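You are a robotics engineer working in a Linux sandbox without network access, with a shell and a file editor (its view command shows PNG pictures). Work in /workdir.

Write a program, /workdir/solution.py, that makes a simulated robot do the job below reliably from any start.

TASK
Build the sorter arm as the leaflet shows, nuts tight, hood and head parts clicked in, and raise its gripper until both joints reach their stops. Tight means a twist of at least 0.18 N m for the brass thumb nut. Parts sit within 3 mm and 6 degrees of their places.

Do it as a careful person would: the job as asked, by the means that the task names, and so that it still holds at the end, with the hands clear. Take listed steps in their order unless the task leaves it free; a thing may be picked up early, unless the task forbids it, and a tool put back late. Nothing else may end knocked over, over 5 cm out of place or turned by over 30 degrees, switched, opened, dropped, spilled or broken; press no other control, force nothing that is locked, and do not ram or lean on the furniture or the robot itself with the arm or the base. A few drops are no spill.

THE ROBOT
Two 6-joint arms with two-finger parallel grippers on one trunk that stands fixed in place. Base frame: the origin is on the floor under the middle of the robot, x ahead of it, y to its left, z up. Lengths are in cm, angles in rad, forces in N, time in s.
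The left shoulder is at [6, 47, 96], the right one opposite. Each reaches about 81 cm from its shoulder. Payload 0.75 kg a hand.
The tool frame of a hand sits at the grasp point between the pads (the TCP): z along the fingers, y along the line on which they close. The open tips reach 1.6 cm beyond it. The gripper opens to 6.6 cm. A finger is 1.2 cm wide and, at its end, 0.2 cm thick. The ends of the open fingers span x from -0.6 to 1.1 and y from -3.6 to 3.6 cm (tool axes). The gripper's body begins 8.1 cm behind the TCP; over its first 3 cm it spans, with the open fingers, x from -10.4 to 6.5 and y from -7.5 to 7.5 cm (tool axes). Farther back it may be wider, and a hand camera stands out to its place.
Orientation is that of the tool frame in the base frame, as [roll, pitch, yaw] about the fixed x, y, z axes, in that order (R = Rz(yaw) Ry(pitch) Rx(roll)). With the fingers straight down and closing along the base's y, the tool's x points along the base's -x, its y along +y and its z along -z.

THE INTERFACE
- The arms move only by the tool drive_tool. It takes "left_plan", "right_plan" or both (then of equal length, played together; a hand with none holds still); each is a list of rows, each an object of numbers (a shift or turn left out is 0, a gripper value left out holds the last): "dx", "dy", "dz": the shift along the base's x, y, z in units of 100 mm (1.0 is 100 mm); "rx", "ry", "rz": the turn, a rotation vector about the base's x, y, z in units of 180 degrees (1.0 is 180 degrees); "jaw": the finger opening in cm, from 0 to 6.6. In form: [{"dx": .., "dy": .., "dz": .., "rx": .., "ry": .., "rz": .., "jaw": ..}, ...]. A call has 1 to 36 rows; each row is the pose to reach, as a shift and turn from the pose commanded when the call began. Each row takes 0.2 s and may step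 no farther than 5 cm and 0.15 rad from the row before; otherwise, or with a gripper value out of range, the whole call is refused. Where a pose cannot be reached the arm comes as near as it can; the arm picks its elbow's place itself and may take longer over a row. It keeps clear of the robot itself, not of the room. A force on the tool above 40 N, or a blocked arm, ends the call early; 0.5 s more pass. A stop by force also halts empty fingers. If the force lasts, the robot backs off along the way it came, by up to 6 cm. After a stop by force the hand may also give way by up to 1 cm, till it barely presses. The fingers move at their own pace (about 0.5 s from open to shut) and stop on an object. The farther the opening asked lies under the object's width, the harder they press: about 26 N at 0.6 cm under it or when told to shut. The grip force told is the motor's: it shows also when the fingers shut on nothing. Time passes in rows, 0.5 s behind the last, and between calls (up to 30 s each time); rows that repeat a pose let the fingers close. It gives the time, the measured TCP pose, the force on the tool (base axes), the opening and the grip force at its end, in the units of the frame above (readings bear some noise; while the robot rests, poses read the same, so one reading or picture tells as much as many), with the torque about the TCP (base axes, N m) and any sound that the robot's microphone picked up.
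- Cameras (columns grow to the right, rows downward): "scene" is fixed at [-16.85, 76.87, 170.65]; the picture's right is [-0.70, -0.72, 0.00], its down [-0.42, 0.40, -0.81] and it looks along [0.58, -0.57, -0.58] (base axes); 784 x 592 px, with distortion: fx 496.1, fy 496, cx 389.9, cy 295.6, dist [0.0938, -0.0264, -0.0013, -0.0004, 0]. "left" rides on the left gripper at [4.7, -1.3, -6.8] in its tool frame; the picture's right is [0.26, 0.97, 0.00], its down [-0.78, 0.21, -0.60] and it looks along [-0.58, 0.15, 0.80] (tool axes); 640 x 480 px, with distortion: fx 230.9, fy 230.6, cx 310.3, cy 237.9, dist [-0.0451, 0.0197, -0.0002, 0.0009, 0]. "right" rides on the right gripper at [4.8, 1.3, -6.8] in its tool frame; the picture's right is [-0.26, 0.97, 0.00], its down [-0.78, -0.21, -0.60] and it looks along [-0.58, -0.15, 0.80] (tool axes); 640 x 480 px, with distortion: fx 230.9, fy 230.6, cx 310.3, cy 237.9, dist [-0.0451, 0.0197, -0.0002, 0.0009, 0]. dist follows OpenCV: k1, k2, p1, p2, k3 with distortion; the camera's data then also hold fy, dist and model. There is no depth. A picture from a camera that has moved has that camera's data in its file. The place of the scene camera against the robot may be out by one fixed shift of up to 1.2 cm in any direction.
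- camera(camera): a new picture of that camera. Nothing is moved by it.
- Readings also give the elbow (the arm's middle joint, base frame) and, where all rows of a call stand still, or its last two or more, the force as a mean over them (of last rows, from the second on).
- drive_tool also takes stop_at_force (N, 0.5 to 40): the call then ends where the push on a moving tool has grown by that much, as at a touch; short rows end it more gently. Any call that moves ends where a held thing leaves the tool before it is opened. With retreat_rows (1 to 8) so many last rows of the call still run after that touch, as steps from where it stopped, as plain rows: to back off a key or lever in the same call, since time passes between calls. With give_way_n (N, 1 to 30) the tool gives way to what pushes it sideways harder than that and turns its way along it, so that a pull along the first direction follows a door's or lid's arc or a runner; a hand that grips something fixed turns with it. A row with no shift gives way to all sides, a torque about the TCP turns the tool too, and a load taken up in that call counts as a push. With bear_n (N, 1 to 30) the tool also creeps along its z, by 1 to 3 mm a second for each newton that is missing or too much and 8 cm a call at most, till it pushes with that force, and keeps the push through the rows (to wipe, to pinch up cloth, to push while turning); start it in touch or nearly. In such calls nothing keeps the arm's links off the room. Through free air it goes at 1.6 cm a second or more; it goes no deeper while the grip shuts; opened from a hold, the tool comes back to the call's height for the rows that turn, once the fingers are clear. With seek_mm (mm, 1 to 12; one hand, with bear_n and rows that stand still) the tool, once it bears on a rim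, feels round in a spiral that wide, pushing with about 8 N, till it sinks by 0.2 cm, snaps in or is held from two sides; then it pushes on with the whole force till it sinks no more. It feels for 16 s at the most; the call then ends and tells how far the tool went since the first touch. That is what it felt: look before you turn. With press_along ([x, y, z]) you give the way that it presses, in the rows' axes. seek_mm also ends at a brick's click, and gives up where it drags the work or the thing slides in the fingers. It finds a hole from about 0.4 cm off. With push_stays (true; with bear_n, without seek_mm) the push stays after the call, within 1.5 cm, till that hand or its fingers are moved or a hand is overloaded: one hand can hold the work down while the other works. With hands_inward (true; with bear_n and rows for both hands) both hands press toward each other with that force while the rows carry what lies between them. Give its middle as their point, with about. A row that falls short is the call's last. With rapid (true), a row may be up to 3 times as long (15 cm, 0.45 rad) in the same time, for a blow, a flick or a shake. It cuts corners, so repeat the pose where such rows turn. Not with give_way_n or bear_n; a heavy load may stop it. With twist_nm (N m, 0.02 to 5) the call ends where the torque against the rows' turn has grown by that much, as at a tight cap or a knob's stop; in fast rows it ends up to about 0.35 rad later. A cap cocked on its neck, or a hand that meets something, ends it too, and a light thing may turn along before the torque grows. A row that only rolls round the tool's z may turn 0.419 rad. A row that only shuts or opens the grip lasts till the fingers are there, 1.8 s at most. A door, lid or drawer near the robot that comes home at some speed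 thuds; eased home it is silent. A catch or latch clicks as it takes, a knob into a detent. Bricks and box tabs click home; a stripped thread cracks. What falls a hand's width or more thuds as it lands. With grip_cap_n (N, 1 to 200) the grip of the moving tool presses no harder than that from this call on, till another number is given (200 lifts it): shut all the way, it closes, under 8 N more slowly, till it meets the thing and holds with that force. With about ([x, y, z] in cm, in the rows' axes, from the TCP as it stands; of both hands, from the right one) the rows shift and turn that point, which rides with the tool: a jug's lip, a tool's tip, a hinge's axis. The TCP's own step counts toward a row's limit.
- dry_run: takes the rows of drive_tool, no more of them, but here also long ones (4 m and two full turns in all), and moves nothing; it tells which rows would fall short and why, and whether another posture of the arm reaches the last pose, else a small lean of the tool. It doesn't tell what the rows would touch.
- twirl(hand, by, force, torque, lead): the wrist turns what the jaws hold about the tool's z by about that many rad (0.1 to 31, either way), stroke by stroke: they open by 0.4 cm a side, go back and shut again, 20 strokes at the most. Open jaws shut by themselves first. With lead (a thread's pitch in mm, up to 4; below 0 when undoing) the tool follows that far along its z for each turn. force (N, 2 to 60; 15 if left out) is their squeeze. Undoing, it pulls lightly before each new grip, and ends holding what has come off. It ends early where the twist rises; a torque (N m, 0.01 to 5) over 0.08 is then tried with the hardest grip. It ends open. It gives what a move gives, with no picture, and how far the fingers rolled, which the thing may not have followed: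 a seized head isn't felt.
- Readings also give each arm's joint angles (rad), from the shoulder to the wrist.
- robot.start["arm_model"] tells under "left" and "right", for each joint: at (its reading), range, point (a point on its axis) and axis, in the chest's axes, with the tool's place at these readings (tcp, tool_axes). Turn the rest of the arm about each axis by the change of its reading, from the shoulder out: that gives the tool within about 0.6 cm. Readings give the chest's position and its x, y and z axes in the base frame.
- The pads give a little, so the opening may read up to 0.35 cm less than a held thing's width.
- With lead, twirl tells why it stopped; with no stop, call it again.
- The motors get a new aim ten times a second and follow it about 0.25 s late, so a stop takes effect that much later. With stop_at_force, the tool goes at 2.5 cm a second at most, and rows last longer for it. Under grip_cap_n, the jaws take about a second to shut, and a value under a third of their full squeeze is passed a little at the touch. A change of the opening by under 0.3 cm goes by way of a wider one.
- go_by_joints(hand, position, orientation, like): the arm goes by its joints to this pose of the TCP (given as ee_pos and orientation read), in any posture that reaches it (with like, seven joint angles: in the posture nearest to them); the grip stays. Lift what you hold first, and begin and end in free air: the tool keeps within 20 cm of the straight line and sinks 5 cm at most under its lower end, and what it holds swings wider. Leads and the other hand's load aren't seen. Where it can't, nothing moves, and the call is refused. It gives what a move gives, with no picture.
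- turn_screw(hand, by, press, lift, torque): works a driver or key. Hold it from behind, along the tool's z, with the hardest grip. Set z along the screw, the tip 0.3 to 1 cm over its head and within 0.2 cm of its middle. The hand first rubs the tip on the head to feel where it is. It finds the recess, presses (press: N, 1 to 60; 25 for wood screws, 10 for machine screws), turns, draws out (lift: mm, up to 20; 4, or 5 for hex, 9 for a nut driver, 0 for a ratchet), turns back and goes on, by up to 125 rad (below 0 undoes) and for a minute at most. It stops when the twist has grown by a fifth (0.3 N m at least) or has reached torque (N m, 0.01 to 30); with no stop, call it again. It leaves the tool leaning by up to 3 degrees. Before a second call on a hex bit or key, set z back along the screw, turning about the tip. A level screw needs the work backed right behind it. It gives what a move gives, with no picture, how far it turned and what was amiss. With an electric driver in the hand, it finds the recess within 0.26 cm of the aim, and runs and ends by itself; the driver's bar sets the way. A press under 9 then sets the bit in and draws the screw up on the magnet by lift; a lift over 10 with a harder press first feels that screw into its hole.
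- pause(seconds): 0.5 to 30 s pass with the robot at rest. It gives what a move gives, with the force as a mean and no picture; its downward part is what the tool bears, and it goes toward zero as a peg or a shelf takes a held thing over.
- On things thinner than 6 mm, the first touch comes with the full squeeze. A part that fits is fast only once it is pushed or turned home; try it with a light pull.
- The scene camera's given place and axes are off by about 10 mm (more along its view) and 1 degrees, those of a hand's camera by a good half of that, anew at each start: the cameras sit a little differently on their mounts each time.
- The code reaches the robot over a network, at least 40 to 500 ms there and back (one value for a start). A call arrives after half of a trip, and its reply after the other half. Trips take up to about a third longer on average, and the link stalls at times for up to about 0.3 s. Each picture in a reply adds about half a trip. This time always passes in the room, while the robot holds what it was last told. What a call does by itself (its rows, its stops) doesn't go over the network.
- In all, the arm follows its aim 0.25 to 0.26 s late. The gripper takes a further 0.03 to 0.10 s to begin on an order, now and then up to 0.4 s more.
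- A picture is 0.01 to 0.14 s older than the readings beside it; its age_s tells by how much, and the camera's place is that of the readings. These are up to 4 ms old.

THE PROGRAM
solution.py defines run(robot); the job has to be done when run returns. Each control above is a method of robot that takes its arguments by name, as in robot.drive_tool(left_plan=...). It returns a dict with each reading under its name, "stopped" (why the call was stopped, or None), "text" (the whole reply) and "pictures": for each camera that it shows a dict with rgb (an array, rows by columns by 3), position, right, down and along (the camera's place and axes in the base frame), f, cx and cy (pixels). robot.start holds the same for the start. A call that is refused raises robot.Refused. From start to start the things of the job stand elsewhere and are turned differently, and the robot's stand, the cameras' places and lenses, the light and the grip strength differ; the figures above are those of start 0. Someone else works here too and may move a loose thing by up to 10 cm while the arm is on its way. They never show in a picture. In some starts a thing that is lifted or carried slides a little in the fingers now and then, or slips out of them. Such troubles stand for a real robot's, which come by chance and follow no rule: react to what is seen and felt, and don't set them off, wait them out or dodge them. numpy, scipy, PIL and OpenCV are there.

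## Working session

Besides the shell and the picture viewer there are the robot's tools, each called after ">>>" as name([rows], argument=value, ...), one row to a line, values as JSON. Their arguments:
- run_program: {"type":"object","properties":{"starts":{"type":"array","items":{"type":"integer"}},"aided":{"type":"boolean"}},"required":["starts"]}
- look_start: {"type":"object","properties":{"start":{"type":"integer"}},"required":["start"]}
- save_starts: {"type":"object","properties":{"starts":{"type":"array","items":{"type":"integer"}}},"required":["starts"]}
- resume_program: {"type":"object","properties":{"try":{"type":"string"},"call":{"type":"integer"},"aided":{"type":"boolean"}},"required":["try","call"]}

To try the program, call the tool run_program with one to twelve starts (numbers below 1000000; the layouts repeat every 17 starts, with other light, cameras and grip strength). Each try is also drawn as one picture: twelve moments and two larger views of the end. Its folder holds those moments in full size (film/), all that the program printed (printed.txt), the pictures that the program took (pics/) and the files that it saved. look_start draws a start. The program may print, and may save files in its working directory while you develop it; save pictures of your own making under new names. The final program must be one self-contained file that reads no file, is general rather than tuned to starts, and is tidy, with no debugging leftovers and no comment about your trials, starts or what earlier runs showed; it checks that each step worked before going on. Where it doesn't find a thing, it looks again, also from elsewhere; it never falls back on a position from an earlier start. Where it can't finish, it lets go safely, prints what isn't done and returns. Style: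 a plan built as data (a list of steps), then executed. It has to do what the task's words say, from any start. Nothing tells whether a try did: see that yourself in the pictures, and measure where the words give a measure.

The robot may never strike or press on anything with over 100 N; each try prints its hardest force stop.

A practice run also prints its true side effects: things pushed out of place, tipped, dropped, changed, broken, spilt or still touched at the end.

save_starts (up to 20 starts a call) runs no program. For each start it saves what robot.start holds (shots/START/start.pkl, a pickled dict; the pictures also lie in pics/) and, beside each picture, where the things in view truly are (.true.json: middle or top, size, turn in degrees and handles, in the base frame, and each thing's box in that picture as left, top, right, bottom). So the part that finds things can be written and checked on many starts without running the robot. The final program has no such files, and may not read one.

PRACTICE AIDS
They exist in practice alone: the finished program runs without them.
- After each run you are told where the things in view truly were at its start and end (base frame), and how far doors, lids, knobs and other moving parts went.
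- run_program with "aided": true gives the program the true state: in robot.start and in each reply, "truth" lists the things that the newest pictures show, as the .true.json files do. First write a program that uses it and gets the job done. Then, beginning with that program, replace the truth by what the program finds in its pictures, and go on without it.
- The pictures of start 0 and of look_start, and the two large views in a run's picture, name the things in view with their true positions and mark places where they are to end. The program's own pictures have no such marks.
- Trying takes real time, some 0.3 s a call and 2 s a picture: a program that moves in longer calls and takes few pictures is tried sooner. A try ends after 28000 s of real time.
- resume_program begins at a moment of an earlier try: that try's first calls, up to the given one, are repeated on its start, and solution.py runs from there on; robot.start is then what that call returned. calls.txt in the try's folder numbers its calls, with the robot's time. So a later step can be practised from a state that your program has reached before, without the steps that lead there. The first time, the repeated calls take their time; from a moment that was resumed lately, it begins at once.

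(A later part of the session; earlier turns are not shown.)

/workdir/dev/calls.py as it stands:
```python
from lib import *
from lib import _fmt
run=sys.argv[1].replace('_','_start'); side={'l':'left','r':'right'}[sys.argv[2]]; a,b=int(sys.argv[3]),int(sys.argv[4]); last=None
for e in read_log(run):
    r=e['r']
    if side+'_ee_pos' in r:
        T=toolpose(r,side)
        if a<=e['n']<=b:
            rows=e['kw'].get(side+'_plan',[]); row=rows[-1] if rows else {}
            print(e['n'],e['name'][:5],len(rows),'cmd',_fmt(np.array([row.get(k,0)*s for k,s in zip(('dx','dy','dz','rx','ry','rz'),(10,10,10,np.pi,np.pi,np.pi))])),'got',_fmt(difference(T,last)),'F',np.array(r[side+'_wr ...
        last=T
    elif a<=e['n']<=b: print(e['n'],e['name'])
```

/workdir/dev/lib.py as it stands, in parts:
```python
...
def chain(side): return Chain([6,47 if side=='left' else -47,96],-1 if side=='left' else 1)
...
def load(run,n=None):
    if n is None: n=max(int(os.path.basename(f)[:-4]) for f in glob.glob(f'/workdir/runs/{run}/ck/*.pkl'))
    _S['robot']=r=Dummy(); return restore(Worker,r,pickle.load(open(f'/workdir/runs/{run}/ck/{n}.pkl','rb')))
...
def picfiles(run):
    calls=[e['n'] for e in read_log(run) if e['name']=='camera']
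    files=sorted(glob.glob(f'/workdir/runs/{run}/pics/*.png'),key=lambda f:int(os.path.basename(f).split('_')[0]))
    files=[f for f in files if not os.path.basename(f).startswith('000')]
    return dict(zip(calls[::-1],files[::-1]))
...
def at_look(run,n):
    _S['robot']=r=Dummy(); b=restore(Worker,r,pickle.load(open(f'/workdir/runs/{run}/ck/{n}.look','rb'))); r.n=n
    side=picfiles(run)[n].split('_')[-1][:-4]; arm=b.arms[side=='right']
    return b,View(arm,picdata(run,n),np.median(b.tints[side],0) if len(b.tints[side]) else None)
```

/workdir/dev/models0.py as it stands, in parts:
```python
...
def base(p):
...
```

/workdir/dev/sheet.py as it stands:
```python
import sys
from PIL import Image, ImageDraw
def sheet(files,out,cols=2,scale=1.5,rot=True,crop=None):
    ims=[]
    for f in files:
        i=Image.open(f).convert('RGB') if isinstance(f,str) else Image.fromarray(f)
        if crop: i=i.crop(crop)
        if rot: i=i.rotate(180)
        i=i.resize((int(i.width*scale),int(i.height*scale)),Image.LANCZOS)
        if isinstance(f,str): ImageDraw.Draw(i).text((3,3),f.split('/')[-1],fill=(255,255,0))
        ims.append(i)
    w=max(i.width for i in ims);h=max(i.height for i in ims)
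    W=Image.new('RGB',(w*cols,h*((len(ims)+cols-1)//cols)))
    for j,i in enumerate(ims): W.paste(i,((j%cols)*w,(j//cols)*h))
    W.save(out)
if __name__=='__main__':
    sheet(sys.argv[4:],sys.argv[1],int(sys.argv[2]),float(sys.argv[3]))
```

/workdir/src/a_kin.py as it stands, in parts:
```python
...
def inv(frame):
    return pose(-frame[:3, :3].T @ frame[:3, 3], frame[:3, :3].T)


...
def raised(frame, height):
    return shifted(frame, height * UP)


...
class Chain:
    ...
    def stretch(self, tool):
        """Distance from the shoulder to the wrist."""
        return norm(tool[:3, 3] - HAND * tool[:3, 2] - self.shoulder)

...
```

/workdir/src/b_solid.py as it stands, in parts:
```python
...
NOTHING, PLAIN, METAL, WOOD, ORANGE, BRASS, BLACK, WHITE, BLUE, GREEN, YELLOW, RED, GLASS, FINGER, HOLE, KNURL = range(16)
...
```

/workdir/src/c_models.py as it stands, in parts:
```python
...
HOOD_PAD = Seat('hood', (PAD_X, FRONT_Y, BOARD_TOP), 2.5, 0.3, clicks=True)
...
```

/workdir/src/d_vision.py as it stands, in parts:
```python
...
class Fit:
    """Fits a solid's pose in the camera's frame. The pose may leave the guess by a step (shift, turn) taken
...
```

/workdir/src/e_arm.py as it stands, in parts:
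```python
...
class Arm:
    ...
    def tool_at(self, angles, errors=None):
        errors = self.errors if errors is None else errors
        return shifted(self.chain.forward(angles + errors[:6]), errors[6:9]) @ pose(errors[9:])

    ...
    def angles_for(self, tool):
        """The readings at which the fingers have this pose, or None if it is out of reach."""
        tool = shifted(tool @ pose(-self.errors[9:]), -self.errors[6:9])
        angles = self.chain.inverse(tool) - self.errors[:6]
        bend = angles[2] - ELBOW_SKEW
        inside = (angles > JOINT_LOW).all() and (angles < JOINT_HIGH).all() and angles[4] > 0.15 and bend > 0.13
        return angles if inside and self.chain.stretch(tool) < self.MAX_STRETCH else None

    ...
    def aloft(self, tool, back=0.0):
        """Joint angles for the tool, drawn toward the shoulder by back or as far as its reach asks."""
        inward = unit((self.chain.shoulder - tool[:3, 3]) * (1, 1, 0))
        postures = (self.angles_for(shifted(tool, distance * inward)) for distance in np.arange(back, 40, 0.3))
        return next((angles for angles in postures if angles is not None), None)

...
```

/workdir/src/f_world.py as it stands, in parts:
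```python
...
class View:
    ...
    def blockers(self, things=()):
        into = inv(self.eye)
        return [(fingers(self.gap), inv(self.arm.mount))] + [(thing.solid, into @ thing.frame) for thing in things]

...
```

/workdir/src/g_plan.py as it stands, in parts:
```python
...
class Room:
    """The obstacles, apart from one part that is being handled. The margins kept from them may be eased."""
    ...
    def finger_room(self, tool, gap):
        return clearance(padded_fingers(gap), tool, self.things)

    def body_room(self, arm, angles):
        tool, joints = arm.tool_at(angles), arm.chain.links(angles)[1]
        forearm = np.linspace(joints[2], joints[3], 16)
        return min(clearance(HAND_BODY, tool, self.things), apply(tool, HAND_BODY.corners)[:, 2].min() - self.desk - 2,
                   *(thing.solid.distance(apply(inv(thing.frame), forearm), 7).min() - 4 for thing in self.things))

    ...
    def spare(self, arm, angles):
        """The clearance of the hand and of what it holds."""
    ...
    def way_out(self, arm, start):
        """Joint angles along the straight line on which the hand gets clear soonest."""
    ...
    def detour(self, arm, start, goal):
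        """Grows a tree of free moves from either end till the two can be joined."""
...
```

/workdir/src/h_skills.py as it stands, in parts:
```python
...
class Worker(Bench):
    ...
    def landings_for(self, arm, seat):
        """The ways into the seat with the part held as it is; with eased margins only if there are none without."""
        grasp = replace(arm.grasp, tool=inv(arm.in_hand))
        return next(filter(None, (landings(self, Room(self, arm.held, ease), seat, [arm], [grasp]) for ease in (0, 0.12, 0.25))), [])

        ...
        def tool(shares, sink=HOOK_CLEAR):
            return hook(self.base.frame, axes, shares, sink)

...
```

```bash
cd /workdir; grep -n "found\|stock\|TROUBLE\|MARK.*step" runs/033_start315/notes.txt | head -40; cd dev; python -c "
from lib import *
print(sorted(picfiles('033_start315'))[:24])"; python show.py 400 033_315:5:full 6:full 8:full 10:full 12:full 14:full 16:full 18:full 20:full 22:full 24:full 26:full 28:full 30:full 32:full 34:full
```

```text
1:6 MARK 1 step
2:22 stock 12 strap
3:38 stock 12 strap
4:38 MARK 2 step
23:88 MARK 3 step
32:112 MARK 4 step
34:115 TROUBLE large servo 1 in its cradle the large servo lies tilted
46:138 MARK 5 step
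48:140 TROUBLE large servo 2 in its cradle the large servo lies tilted
51:145 TROUBLE large servo 2 in its cradle the large servo is not where it was
53:152  found large servo 0.88 Posture(heading=0.0, tilt=0.0, pinches=()) [38.72 27.27 76.56]
54:152  found thumb nut 0.52 Posture(heading=0, tilt=90, pinches=((2.54, (0, 0, 0.85), 0.2),)) [42.64 -13.50 80.46]
65:175 MARK 6 step
74:201 MARK 7 step
83:225 MARK 8 step
104:259 MARK 9 step
176:381 MARK 10 step
177:381 TROUBLE thumb nut 2 on its stud no hand can take the thumb nut
179:382 TROUBLE thumb nut 2 on its stud no hand can take the thumb nut
181:383 TROUBLE thumb nut 2 on its stud no hand can take the thumb nut
183:384 TROUBLE thumb nut 2 on its stud no hand can take the thumb nut
185:385 TROUBLE thumb nut 2 on its stud no hand can take the thumb nut
187:386 TROUBLE thumb nut 2 on its stud no hand can take the thumb nut
189:387 TROUBLE thumb nut 2 on its stud no hand can take the thumb nut
191:388 TROUBLE thumb nut 2 on its stud no hand can take the thumb nut
193:389 TROUBLE thumb nut 2 on its stud no hand can take the thumb nut
195:390 TROUBLE thumb nut 2 on its stud no hand can take the thumb nut
197:391 TROUBLE thumb nut 2 on its stud no hand can take the thumb nut
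199:392 TROUBLE thumb nut 2 on its stud no hand can take the thumb nut
[5, 6, 8, 10, 12, 14, 16, 18, 20, 22, 24, 26, 28, 30, 32, 34, 36, 38, 41, 43, 46, 49, 51, 54]
```

View /workdir/v/a.png

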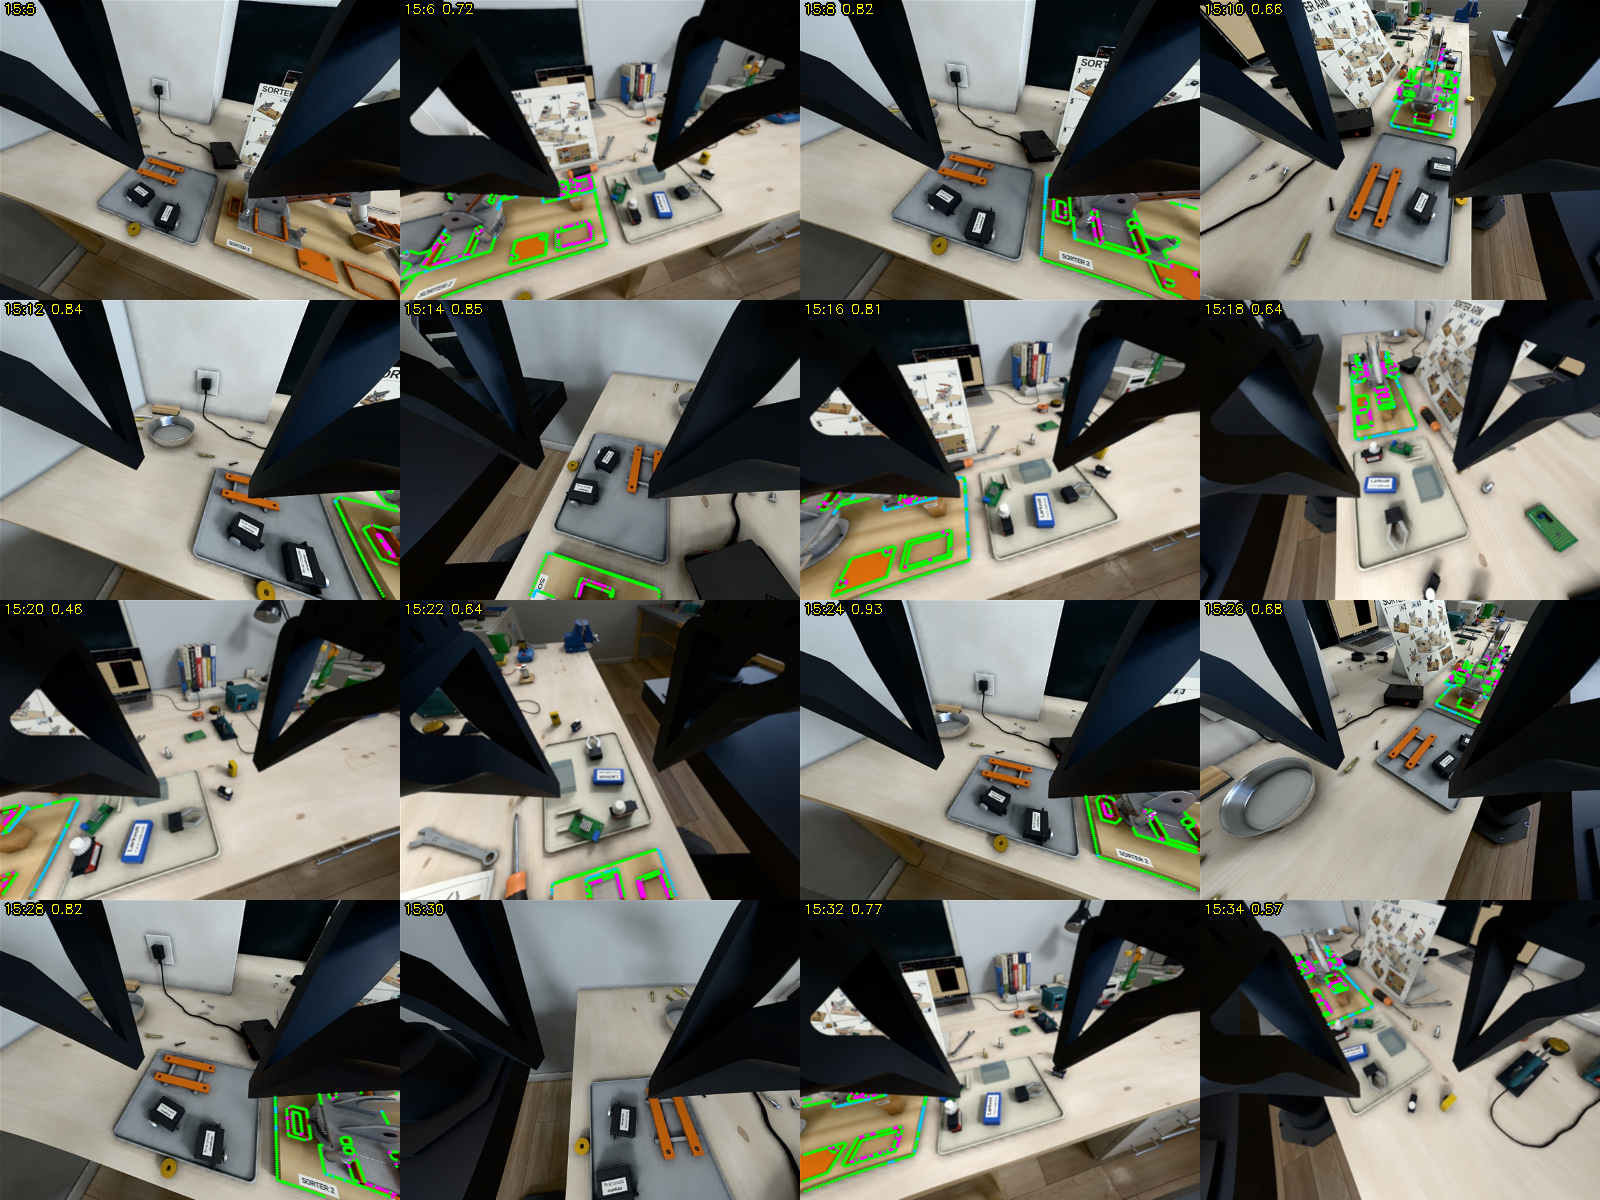

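```bash
cd /workdir/dev; cat > t11.py <<'E'
from lib import *
b=load('033_start321',727)
arm=b.arms[1]; room=Room(b,arm.held)
print('angles',arm.angles,arm.aim,'stretch',arm.chain.stretch(arm.tool)); print(inv(b.base.frame)@arm.tool); print('left',b.arms[0].tool[:3,3])
print('spare',room.spare(arm,arm.aim),'body',room.body_room(arm,arm.aim),'finger',room.finger_room(arm.tool,4.8))
out=room.way_out(arm,arm.aim); print([round(room.spare(arm,a),2) for a in out],[arm.tool_at(a)[:3,3] for a in out])
print(b.landings_for(arm,HOOD_PAD)[:1])
goal=arm.angles_for(raised(b.origin@inv(arm.in_hand),2)); print(goal)
out=room.way_out(arm,goal); print([round(room.spare(arm,a),2) for a in out])
E
python t11.py; python calls.py 033_321 r 720 728; python show.py 530 033_321:722:full 725:full 726:full 727:full 2>&1 | tail -1;  python -c "
from lib import *
print(sorted(picfiles('033_start321'))[-18:])"; grep -v "roll\|shut\|tight " ../runs/033_start338/notes.txt | grep -A32 "hood right" | head -50
```

```text
angles [ 1.33  1.05  0.64 -0.28  1.19 -2.14] [ 1.33  1.05  0.66 -0.29  1.18 -2.14] stretch 59.157595810313516
[[ 0.47 -0.86  0.18  6.73]
 [-0.82 -0.5  -0.29  9.28]
 [ 0.34 -0.01 -0.94  7.43]
 [ 0.    0.    0.    1.  ]]
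left [ 25.75  40.05 105.96]
spare 1.8223852949240218 body 2.425393944249158 finger 2.5
[np.float64(1.82), np.float64(1.4)] [array([26.55, 12.66, 82.77]), array([26.55, 13.47, 83.66])]
[]
[0.19 0.35 2.05 0.52 0.7  1.36]
[np.float64(1.57), 2.5]
720 drive 3 cmd [0.0 0.0 0.0|0.0 0.0 0.0] got [-0.5 -0.6 -0.7|-0.1 0.0 -0.2] F [ 0.5 -0.4  6.3] g 4.73 {'grip_cap_n': 200} 
721 drive 6 cmd [6.6 2.7 51.1|0.6 -1.6 0.2] got [-0.1 0.3 39.1|0.0 0.1 -0.1] F [-0.3 -0.1 -2.8] g 4.73  
722 camera
723 drive 36 cmd [-41.0 88.7 189.8|-7.5 -9.8 48.3] got [-36.9 88.9 196.9|-6.3 -10.3 48.4] F [-2.3 -0.6 -2.2] g 4.73  
724 drive 36 cmd [-143.2 295.2 4.2|-4.6 35.8 -97.5] got [-140.1 294.7 1.1|-6.0 33.7 -98.0] F [-2.7 -5.  -2.2] g 4.73  
725 drive 20 cmd [17.7 93.2 -180.0|-4.8 -23.6 -18.4] got [15.5 91.7 -197.0|-6.2 -23.9 -17.0] F [ 2.1  8.3 -0.3] g 4.73  
726 camera
727 camera
728 camera
KeyError: 725
[706, 710, 713, 715, 719, 722, 726, 727, 728, 729, 730, 731, 732, 733, 734, 735, 736, 737]
688 hood right -0/20 9.44 relay
696  at 1.00 [1.2 0.1 0.1|-0.1 0.2 0.1]
699  held 0.94 [-0.4 0.0 0.5|0.1 0.1 -0.0] -0.04
703 TROUBLE hood in its place the base is not where it was
703 MARK 13 trouble
712 hood right 180/20 9.49 relay
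719  at 1.00 [-0.3 0.4 0.2|-0.2 -0.1 0.2]
722  held 0.97 [0.3 0.0 0.2|0.0 0.1 -0.1] -0.08
726   see None 0.74 [1.4 1.5 22.7|0.1 -0.4 -0.2] T[1.1 3.4 21.0|t1 -0.0] F-2
730   see None 0.77 [0.2 -0.3 11.4|0.0 -0.1 -0.3] T[1.3 2.4 11.0|t1 -0.0] F2
733   touch None 0.78 [-0.2 -1.0 1.1|-0.2 0.2 -0.2] T[1.4 1.4 1.0|t1 -0.0] F5
736 hood left 180/25 5.16 
744  at 0.73 [-0.3 0.4 0.1|0.1 0.0 -0.2]
747  held 0.63 [-0.5 -0.0 -0.1|0.0 -0.0 -0.0] -0.08
747 MARK 13 held
750   see 0.68 0.28 [2.7 2.9 36.8|-0.1 -0.6 -0.3] T[3.4 3.6 36.2|t8 0.0] F0
752   see 0.72 0.37 [1.9 0.0 29.9|0.2 -0.4 0.1] T[1.8 0.4 30.2|t8 0.0] F1
760   touch 0.83 0.31 [-0.7 -0.6 -1.0|-0.3 -0.2 -0.6] T[-0.1 -0.9 1.2|t7 -1.0] F6
764  done 0.70 [-0.2 -0.3 1.0|-0.0 -0.1 -0.5] T[-0.3 -0.7 2.0|t0 0.0]
764 MARK 14 step
764 press hood left 10.05
768    !  heard=snap
768   push 0.40 [-1.80 3.30 7.50] [0.3 0.3 0.3|0.1 -0.1 0.0]
769 MARK 15 step
769 wrist servo right 90/0 3.05 relay
774  turn 0.85 0.72 61.02 38.38 0.80
777  at 0.72 [-0.1 -0.0 0.4|0.2 0.2 0.1]
777  turn 0.72 0.59 53.31 24.72 0.74
780  held 0.81 [-0.0 -0.1 0.1|-0.0 -0.0 -0.3] -0.11
782   see 0.67 0.79 [2.1 4.0 20.3|0.2 -0.4 -0.8] T[2.2 2.9 20.5|t1 -1.0] F1
786   see 0.72 0.81 [0.6 -1.3 9.5|-0.2 -0.3 -0.1] T[0.8 -2.3 9.5|t0 -0.0] F1
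789   touch 0.71 0.79 [-0.1 -1.0 -0.2|-0.1 0.0 -0.0] T[-0.2 -2.4 -0.5|t0 -0.0] F11
792 wrist servo left -0/0 1.45 
797  turn 0.82 0.69 57.95 38.85 0.68
800  at 0.91 [-0.9 0.9 -0.3|-0.2 0.7 -0.0]
800  turn 0.91 0.75 81.04 54.34 0.65
803  held 0.77 [-0.3 0.0 0.3|0.0 -0.2 -0.0] -0.13
803 MARK 15 held
```

```bash
cd /workdir/dev; cat > t11.py <<'E'
from lib import *
b=load('033_start321',727)
arm=b.arms[1]; room=Room(b,arm.held)
goal=arm.angles_for(raised(b.origin@inv(arm.in_hand),2))
leave,enter=room.way_out(arm,arm.aim),room.way_out(arm,goal)
for start in (leave[-1],leave[0]):
  for height, back in ((0, 0), (8, 0), (14, 0), (8, 8), (19, 0), (14, 8), (24, 0), (24, 8), (30, 4), (30, 12)):
    vias = [arm.aloft(raised(tool, max(0.0, room.desk + height - tool[2, 3])), back) for tool in map(arm.tool_at, (start,enter[-1]))]
    if any(v is None for v in vias): print(height,back,None); continue
    P=[start,*vias,enter[-1]]
    print(height,back,[round(min(room.spare(arm,a) for a in np.linspace(p,q,25)),1) for p,q in zip(P,P[1:])], arm.tool_at(vias[0])[:3,3])
t=time.time()
try: print(len(room.detour(arm,leave[-1],enter[-1])))
except Trouble: print('fail',time.time()-t)
for r,n in (('033_start321',726),('033_start338',703),('033_start338',726)):
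    b,v=at_look(r,n)
    guess, hinge = inv(v.eye) @ b.calibration.base(), inv(v.arm.mount)
    fit = Fit(v.picture, b.landmarks, guess, hinge, 0.25 * np.array([1, 1, 1, 0.05, 0.05, 0.05]), v.blockers([part for part in b.parts if part.kind.colour == GLASS or not part.seat]))
    print(fit.count,fit.score,fit.found,fit.merit)
E
python t11.py; grep -B1 "base is not" ../runs/033_start{338,219,321,322}/notes.txt; python show.py 530 033_321:726:full 033_338:703:full
```

```text
0 0 [np.float64(1.4), np.float64(-1.7), 2.5] [26.55 13.47 83.66]
8 0 [np.float64(1.4), np.float64(-1.4), 2.5] [26.55 13.47 83.66]
14 0 [np.float64(-0.3), np.float64(-1.5), 2.5] [26.35 12.9  88.99]
8 8 [np.float64(-1.2), np.float64(-2.3), np.float64(-0.4)] [23.97  5.89 83.66]
19 0 [np.float64(-0.2), np.float64(-1.5), 2.5] [25.97 11.76 93.99]
14 8 [np.float64(-1.2), np.float64(-1.5), np.float64(1.4)] [23.97  5.89 88.99]
24 0 [np.float64(-0.2), np.float64(-0.8), 2.5] [25.39 10.06 98.99]
24 8 [np.float64(-1.2), np.float64(-1.2), np.float64(2.4)] [23.97  5.89 98.99]
30 4 [np.float64(-0.2), np.float64(0.0), 2.5] [ 24.58   7.69 104.99]
30 12 [np.float64(-2.5), np.float64(-2.4), 2.5] [ 22.68   2.1  104.99]
0 0 [np.float64(1.8), np.float64(-1.8), 2.5] [26.55 12.66 82.77]
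8 0 [np.float64(1.8), np.float64(-1.9), 2.5] [26.55 12.66 82.99]
14 0 [np.float64(-0.4), np.float64(-1.5), 2.5] [26.55 12.66 88.99]
8 8 [np.float64(-1.5), np.float64(-2.4), np.float64(-0.4)] [23.94  5.1  82.99]
19 0 [np.float64(-0.4), np.float64(-1.5), 2.5] [26.25 11.81 93.99]
14 8 [np.float64(-1.5), np.float64(-1.5), np.float64(1.4)] [23.94  5.1  88.99]
24 0 [np.float64(-0.3), np.float64(-0.8), 2.5] [25.67 10.11 98.99]
24 8 [np.float64(-1.5), np.float64(-1.5), np.float64(2.4)] [23.94  5.1  98.99]
30 4 [np.float64(-0.4), np.float64(0.1), 2.5] [ 24.75   7.46 104.99]
30 12 [np.float64(-2.4), np.float64(-2.1), 2.5] [ 22.64   1.32 104.99]
fail 13.879464149475098
0 0.0 0.0 1.026218307319489
0 0.0 0.0 1.093738084112791
0 0.0 0.0 1.0263247067681032
../runs/033_start338/notes.txt-61  held 1.00 [0.1 -0.1 -0.2|-0.1 0.1 0.1] -0.04
../runs/033_start338/notes.txt:64 TROUBLE battery in its bay the base is not where it was
--
../runs/033_start338/notes.txt-699  held 0.94 [-0.4 0.0 0.5|0.1 0.1 -0.0] -0.04
../runs/033_start338/notes.txt:703 TROUBLE hood in its place the base is not where it was
--
../runs/033_start219/notes.txt-57  held 1.00 [0.3 -0.0 -0.1|-0.1 0.2 0.1] -0.06
../runs/033_start219/notes.txt:60 TROUBLE battery in its bay the base is not where it was
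--
../runs/033_start219/notes.txt-687  held 0.99 [0.1 0.0 0.2|0.0 0.0 0.2] -0.05
../runs/033_start219/notes.txt:691 TROUBLE hood in its place the base is not where it was
--
../runs/033_start321/notes.txt-60  held 0.98 [0.3 -0.2 0.0|-0.1 0.1 -0.3] -0.07
../runs/033_start321/notes.txt:63 TROUBLE battery in its bay the base is not where it was
--
../runs/033_start321/notes.txt-722  held 0.92 [-0.4 0.1 0.2|-0.1 0.0 0.2] -0.07
../runs/033_start321/notes.txt:726 TROUBLE hood in its place the base is not where it was
--
../runs/033_start322/notes.txt-965 MARK 16 held
../runs/033_start322/notes.txt:967 TROUBLE wrist servo clicked in the base is not where it was
```

View /workdir/v/a.png

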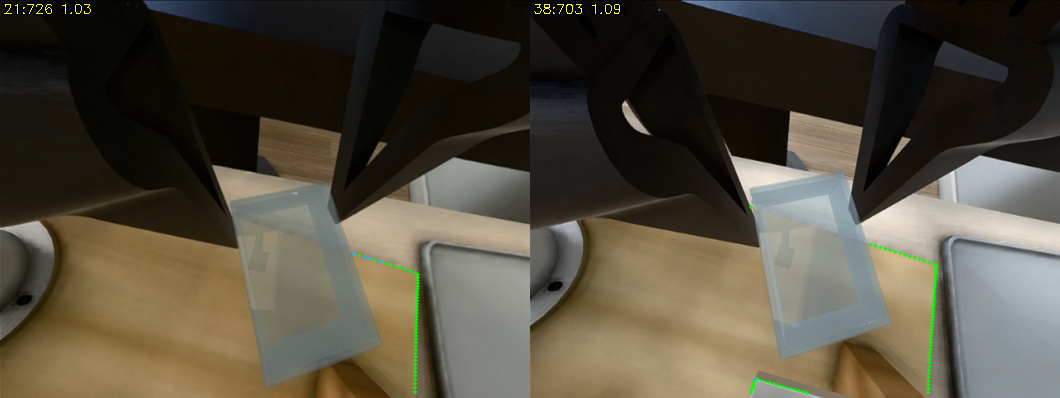

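```bash
cd /workdir; f(){ grep -v " roll\|shut\|tight " runs/033_start$1/notes.txt | cut -c1-150 | awk -v a=$2 -v b=$3 '$1>=a && $1<=b'; }; grep -n "TROUBLE\|MARK.*step" runs/033_start306/notes.txt | sed -n 8,30p | tr '\n' ';'; echo; f 306 205 275; echo ....; f 306 615 730
```

```text
78:218 MARK 8 step;84:230 TROUBLE thumb nut 1 on its stud the left arm does not reach;87:231 TROUBLE thumb nut 1 on its stud the left arm does not reach;108:268 MARK 9 step;175:386 MARK 10 step;196:420 MARK 11 step;282:545 MARK 12 step;284:548 TROUBLE servo board on its pins the servo board lies tilted;304:596 MARK 13 step;313:623 MARK 14 step;317:629 MARK 15 step;329:654 MARK 16 step;330:654 MARK 17 step;338:668 TROUBLE wrist camera in its place the right arm does not reach;356:713 TROUBLE wrist camera in its place the wrist camera does not go into its place;369:740 MARK 18 step;370:740 MARK 19 step;382:761 MARK 20 step;383:761 MARK 21 step;392:776 MARK 22 step;393:777 MARK 23 step;
205   see 0.72 0.85 [2.7 -1.3 26.0|0.2 -0.7 -0.9] T[3.5 -0.8 25.5|t1 -1.0] F1
209   see 0.73 0.88 [-0.2 0.7 20.3|0.3 -0.1 0.0] T[0.5 1.2 20.5|t1 0.0] F1
214   touch 0.67 0.86 [0.1 0.6 -0.0|0.4 0.4 0.2] T[0.5 1.2 -0.5|t0 0.0] F5
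218  done 0.96 [0.0 0.6 0.5|-0.0 -0.2 0.2] T[0.5 1.2 -0.5|t0 0.0]
218 MARK 8 step
218 thumb nut left 30/0 0.42 
225  at 0.94 [0.1 -0.5 0.6|-0.6 -2.8 0.1]
228  held 0.84 [-0.2 0.3 2.2|-0.0 0.0 -0.0] -0.14
228 MARK 8 held
230   see 0.83 0.89 [1.6 1.4 15.1|2.6 -4.3 -0.2] T[3.0 1.8 16.0|t6 -5.0] F-1
230 TROUBLE thumb nut 1 on its stud the left arm does not reach
230 MARK 8 trouble
231 MARK 8 held
231 TROUBLE thumb nut 1 on its stud the left arm does not reach
231 MARK 8 trouble
238 thumb nut left -0/0 0.41 
245  at 0.88 [-0.0 0.1 -0.3|-0.1 -0.1 0.6]
248  held 0.86 [-0.2 0.3 0.3|-0.0 0.0 -0.1] -0.07
248 MARK 8 held
250   see 0.83 0.84 [-0.2 1.3 16.1|0.3 -0.0 0.1] T[1.0 0.8 17.0|t0 -5.0] F0
252   see 0.84 0.81 [-0.2 0.6 7.7|0.2 -0.0 0.1] T[1.0 0.8 8.0|t0 -5.0] F1
254   touch 0.85 0.81 [-0.4 -0.0 -0.4|0.3 -0.2 0.0] T[1.0 -0.2 0.0|t0 -5.0] F10
254   on q6 1.92 tw -0.003 gap 2.47 [1.90 -1.00 9.70] [-0.48 0.55 13.06]
255   first q6 1.38 tw -0.003 gap 2.47 [-5.20 2.30 4.70] [-0.43 0.83 13.06]
256   first q6 0.83 tw 0.047 gap 2.47 [-3.40 1.50 8.20] [-0.07 1.17 12.86]
257   first q6 0.27 tw 0.028 gap 2.47 [-2.10 1.20 7.70] [0.34 1.19 12.76]
258   first q6 -0.28 tw 0.027 gap 2.47 [-7.40 3.30 3.60] [0.65 1.08 12.75]
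259   first q6 -0.82 tw 0.051 gap 2.47 [-3.00 1.60 4.90] [0.83 0.79 12.66]
260   first q6 -1.37 tw 0.031 gap 2.47 [-1.30 0.70 5.90] [0.93 0.37 12.56]
261   first q6 -1.92 tw 0.032 gap 2.47 [-1.90 1.50 5.40] [0.78 0.11 12.47]
262   touch 0.67 0.81 [0.8 -0.2 -0.9|0.2 0.0 -0.1] T[1.0 -0.2 0.0|t0 -4.0] F5
263   relaxed q6 -1.92 tw -0.068 gap 2.47 [-4.90 0.90 -7.20] [0.77 -0.22 12.66]
264   pulled q6 -1.92 tw 0.004 gap 2.47 [-3.20 1.60 -17.10] [-0.73 -3.48 13.35]
265   touch 0.67 0.85 [0.3 -0.3 0.0|-0.8 0.4 -0.5] T[1.2 1.2 0.0|t0 -5.0] F-17
268 MARK 9 step
268 spin left 0.00 2.20
271  done 0.80 [-0.2 -0.2 5.0|-0.0 -0.1 -0.0] T[1.2 1.2 5.5|t0 -5.0]
....
619   touch 0.78 0.86 [-0.7 0.6 -0.2|0.3 0.3 -0.2] T[-0.0 1.0 0.2|t7 -0.0] F4
623  done 0.86 [-0.7 -0.0 1.2|0.1 -0.1 -0.4] T[-1.0 0.2 2.0|t0 0.0]
623 MARK 14 step
623 press hood left 19.93
628    !  heard=snap
628   push 0.40 [-4.30 3.40 11.90] [0.7 -0.5 1.6|-0.0 -0.4 0.1]
629 MARK 15 step
629 wrist servo right 90/40 2.27 
634  turn 0.86 0.61 47.87 22.11 0.81
638  at 0.74 [-1.0 -0.3 0.5|0.5 -0.2 -0.2]
638  turn 0.74 0.48 49.27 12.24 0.90
641  held 0.69 [0.8 -0.1 0.1|0.0 0.0 0.5] -0.10
641 MARK 15 held
643   see 0.66 0.55 [-1.3 -3.5 27.0|-0.1 -0.2 0.1] T[-1.7 -3.6 25.0|t1 0.0] F1
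646   see 0.82 0.58 [0.5 0.7 9.5|0.2 0.1 -0.0] T[0.5 1.3 9.0|t1 0.0] F1
649    !  heard=snap
650   touch 0.85 0.53 [-0.6 0.5 -0.1|0.3 -0.3 -0.0] T[-0.6 0.3 0.0|t1 0.0] F7
654  done 0.81 [-0.0 0.1 0.3|-0.0 -0.1 0.2] T[-0.6 0.3 0.0|t0 0.0]
654 MARK 16 step
654 MARK 17 step
654 wrist camera right 180/30 3.55 
659  turn 0.98 0.78 47.73 31.16 0.32
663  at 0.89 [0.2 -0.3 1.3|0.0 0.1 0.0]
663  turn 0.89 0.67 51.56 29.14 0.32
666  held 1.00 [0.2 0.1 -0.5|0.0 0.1 -0.0] -0.08
666 MARK 17 held
668   see 0.74 0.97 [-3.4 -1.4 19.7|-0.4 4.3 0.4] T[-1.7 -1.6 18.0|t1 0.0] F0
668 TROUBLE wrist camera in its place the right arm does not reach
668 MARK 17 trouble
669 MARK 17 held
671   see 0.82 0.96 [3.3 0.1 22.1|0.2 0.0 -0.6] T[3.3 -0.3 20.2|t6 -1.0] F1
673   see 0.80 0.94 [-0.2 -0.3 12.6|-0.1 0.1 -0.1] T[0.3 -0.2 11.2|t6 0.0] F1
675   touch 0.76 0.96 [-1.3 0.5 7.8|0.2 0.8 -0.1] T[-0.7 0.8 6.2|t6 0.0] F5
679   see 0.80 0.97 [-0.4 -0.3 13.2|-0.0 0.0 -0.2] T[-0.1 -0.2 12.2|t6 0.0] F-0
681   touch 0.76 0.96 [-0.8 0.5 7.9|0.3 0.7 -0.1] T[-0.7 0.8 6.2|t6 0.0] F3
686   see 0.79 0.94 [-1.0 2.2 23.8|0.8 0.4 -0.2] T[-0.5 2.2 22.2|t6 0.0] F0
688   touch 0.71 0.96 [-0.3 -0.2 7.9|-0.3 0.8 -0.1] T[0.3 -0.2 6.2|t5 0.0] F7
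693   see 0.79 0.78 [0.5 0.5 14.7|0.2 -0.0 -0.1] T[1.1 0.7 13.2|t6 0.0] F-0
695   touch 0.76 0.99 [-1.0 0.2 7.4|-0.1 1.0 -0.1] T[0.3 -0.2 6.2|t6 0.0] F8
699   see 0.78 0.87 [0.8 -0.3 13.7|0.1 -0.1 0.2] T[1.1 -0.3 12.2|t7 0.0] F1
701   touch 0.78 0.99 [0.0 0.1 7.8|0.0 0.7 0.0] T[1.3 -0.2 6.2|t6 0.0] F7
704   see 0.80 0.99 [0.6 -0.5 10.8|-0.1 -0.2 0.4] T[1.0 -0.5 9.2|t7 0.0] F1
706   touch 0.73 1.00 [0.1 -0.1 7.9|-0.2 0.9 -0.2] T[1.3 -0.2 6.2|t6 0.0] F5
710   see 0.82 0.93 [-0.0 -0.0 12.1|0.1 0.1 0.5] T[0.7 -0.3 10.2|t7 0.0] F1
712   touch 0.79 0.97 [0.2 1.6 8.6|0.3 0.7 -0.2] T[1.3 1.8 6.2|t7 0.0] F10
713 TROUBLE wrist camera in its place the wrist camera does not go into its place
713 MARK 17 trouble
719 wrist camera right -0/-30 4.05 
723  turn 0.99 0.97 86.49 63.58 0.84
725  at 0.86 [-0.5 -0.9 -0.1|0.1 -0.4 0.3]
725  turn 0.86 0.98 74.19 71.90 0.77
728  held 0.88 [-0.2 -0.1 0.4|-0.0 -0.4 0.2] -0.11
728 MARK 17 held
730   see 0.83 0.89 [3.1 -3.4 21.5|-0.3 0.0 0.5] T[2.2 -2.8 22.0|t1 1.0] F2
```

```bash
cd /workdir; f(){ grep -v " roll\|shut\|tight " runs/033_start$1/notes.txt | cut -c1-150 | awk -v a=$2 -v b=$3 '$1>=a && $1<=b'; }; f 311 95 275
```

```text
95  done 0.99 [0.5 0.1 -0.3|-0.0 -0.4 0.1] T[0.4 0.0 0.0|t0 0.0]
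95 MARK 4 step
95 large servo left -90/10 5.63 
100  turn 0.67 0.47 63.78 17.50 -0.10
103  at 0.51 [-0.7 0.5 2.0|-1.6 -2.2 -0.8]
107  at 0.62 [-0.1 0.3 -2.1|1.3 2.2 0.3]
110  at 0.60 [0.3 -1.9 0.1|0.6 1.7 0.4]
110  turn 0.60 0.40 56.70 -9.42 -0.18
113  held 0.59 [-0.5 -0.3 0.6|0.1 -0.1 -0.1] -0.04
113 MARK 4 held
115   see 0.59 0.65 [0.6 -0.4 28.8|-0.2 -0.1 -0.2] T[-0.3 2.0 34.4|t10 -1.0] F-0
117   see 0.38 0.65 [0.3 0.2 17.7|-0.1 -0.0 0.0] T[-0.3 3.0 23.4|t10 -0.0] F0
121   touch 0.35 0.67 [0.0 0.8 5.3|0.0 -0.1 -0.1] T[-0.3 3.0 10.4|t10 -1.0] F12
125   see 0.63 0.63 [0.0 0.2 17.2|-0.0 0.1 0.2] T[-1.3 1.8 22.4|t9 -0.0] F1
129   touch 0.31 0.68 [0.7 -0.1 5.2|0.3 -0.2 0.1] T[-0.3 2.0 10.4|t10 -0.0] F10
134   see 0.80 0.63 [0.5 -2.1 12.5|-0.3 0.2 -0.2] T[-0.5 -0.2 17.4|t9 -0.0] F-1
138   touch 0.39 0.68 [-0.2 1.4 5.5|0.5 -0.2 0.0] T[-1.3 3.0 10.4|t10 -0.0] F9
143   see 0.71 0.64 [-0.7 -1.2 13.3|-0.1 0.0 -0.1] T[-1.5 0.8 18.4|t9 -0.0] F-1
148   touch 0.42 0.69 [-0.7 1.6 5.4|0.5 -0.2 0.2] T[-1.3 4.0 10.4|t10 -0.0] F10
153   see 0.42 0.63 [0.6 1.4 20.6|0.2 -0.2 -0.1] T[-0.5 2.8 25.4|t10 -0.0] F0
157   touch 0.35 0.69 [-0.2 0.5 5.4|0.2 -0.3 -0.0] T[-1.3 2.0 10.4|t10 -1.0] F11
162   see 0.59 0.63 [-0.1 1.3 19.5|0.3 -0.1 0.2] T[-0.9 3.2 24.4|t10 -0.0] F0
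166   touch 0.52 0.69 [-0.0 -0.5 5.9|0.6 -0.2 0.1] T[-1.3 1.0 10.4|t10 -0.0] F10
171   see 0.63 0.63 [0.8 -0.5 16.5|0.1 0.0 -0.1] T[0.3 1.4 21.4|t10 -0.0] F-0
175   touch 0.43 0.68 [-0.3 0.8 5.4|0.1 -0.2 -0.2] T[-1.3 3.0 10.4|t10 -0.0] F7
176 TROUBLE large servo 1 in its cradle the large servo does not go into its place
176 MARK 4 trouble
178 MARK 4 held
180   see 0.44 0.64 [-2.4 1.9 30.3|0.1 0.3 0.4] T[-3.0 4.0 34.6|t7 -0.0] F1
184   see 0.56 0.68 [-0.2 -0.8 8.3|-0.5 0.2 -0.1] T[-1.0 1.0 12.6|t6 -0.0] F-2
187   touch 0.36 0.71 [0.5 1.3 5.9|0.2 -0.1 -0.1] T[0.0 3.0 10.6|t7 -0.0] F8
190   see 0.55 0.64 [-0.2 -0.0 18.8|0.6 -0.1 -0.2] T[-1.0 1.4 23.6|t7 -1.0] F-2
194   touch 0.46 0.71 [1.5 1.7 6.3|0.6 -0.2 -0.3] T[1.0 3.0 10.6|t7 -1.0] F4
198   see 0.59 0.64 [0.4 -0.4 16.6|0.2 -0.2 -0.2] T[0.0 1.4 21.6|t7 -1.0] F1
202   touch 0.37 0.72 [1.3 0.5 6.2|0.1 -0.3 -0.1] T[0.0 2.0 10.6|t7 -0.0] F5
207   see 0.43 0.64 [0.5 0.8 19.7|0.4 -0.1 -0.1] T[-0.6 2.4 24.6|t7 -0.0] F-0
211   touch 0.39 0.71 [0.5 1.4 6.0|0.5 -0.2 -0.2] T[0.0 3.0 10.6|t7 -1.0] F11
214   see 0.47 0.65 [0.3 0.7 19.1|0.4 -0.2 -0.1] T[-0.6 2.4 23.6|t7 -0.0] F-0
218   touch 0.33 0.70 [0.0 0.3 5.5|0.2 -0.1 -0.3] T[-1.0 2.0 10.6|t7 -1.0] F8
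223   see 0.54 0.65 [0.7 0.8 17.5|0.3 -0.3 0.0] T[-0.2 2.8 21.6|t7 -0.0] F-0
227   touch 0.47 0.71 [0.0 -0.1 6.0|0.1 -0.2 -0.1] T[-1.0 2.0 10.6|t7 -0.0] F5
232   see 0.54 0.64 [-1.2 -0.3 14.1|0.2 0.1 -0.1] T[-2.2 2.2 18.6|t7 -0.0] F-0
236   touch 0.36 0.72 [-0.4 0.6 6.0|0.5 -0.3 0.2] T[-1.0 2.0 10.6|t7 -0.0] F8
237 TROUBLE large servo 1 in its cradle the large servo does not go into its place
237 MARK 4 trouble
245 large servo left 90/-15 6.41 
249  turn 0.90 0.50 158.33 29.24 0.38
252  at 0.86 [0.6 -1.0 0.4|0.2 -0.0 0.4]
252  turn 0.86 0.50 162.27 31.48 0.35
255  held 0.83 [0.1 0.1 0.2|-0.1 0.2 -0.2] -0.03
255 MARK 4 held
257   see 0.52 0.85 [0.4 2.8 30.1|0.3 0.0 -0.4] T[-0.3 2.0 30.3|t10 -1.0] F-2
260   see 0.23 0.90 [-0.5 0.3 18.8|0.0 -0.1 0.1] T[-1.3 -1.0 19.3|t10 -0.0] F0
265   touch 0.42 0.96 [1.2 -0.9 0.3|0.0 -0.3 -0.1] T[0.7 -2.0 0.3|t11 -0.0] F4
269  done 0.99 [-0.3 -0.7 -0.7|-0.8 0.0 0.1] T[-0.5 -2.0 -0.5|t0 0.0]
269 MARK 5 step
269 large servo left 90/3 1.00 
273  turn 0.91 0.55 141.48 40.24 0.39
275  at 0.85 [0.6 0.5 0.5|-0.0 0.1 0.2]
275  turn 0.85 0.55 146.62 46.46 0.40
```

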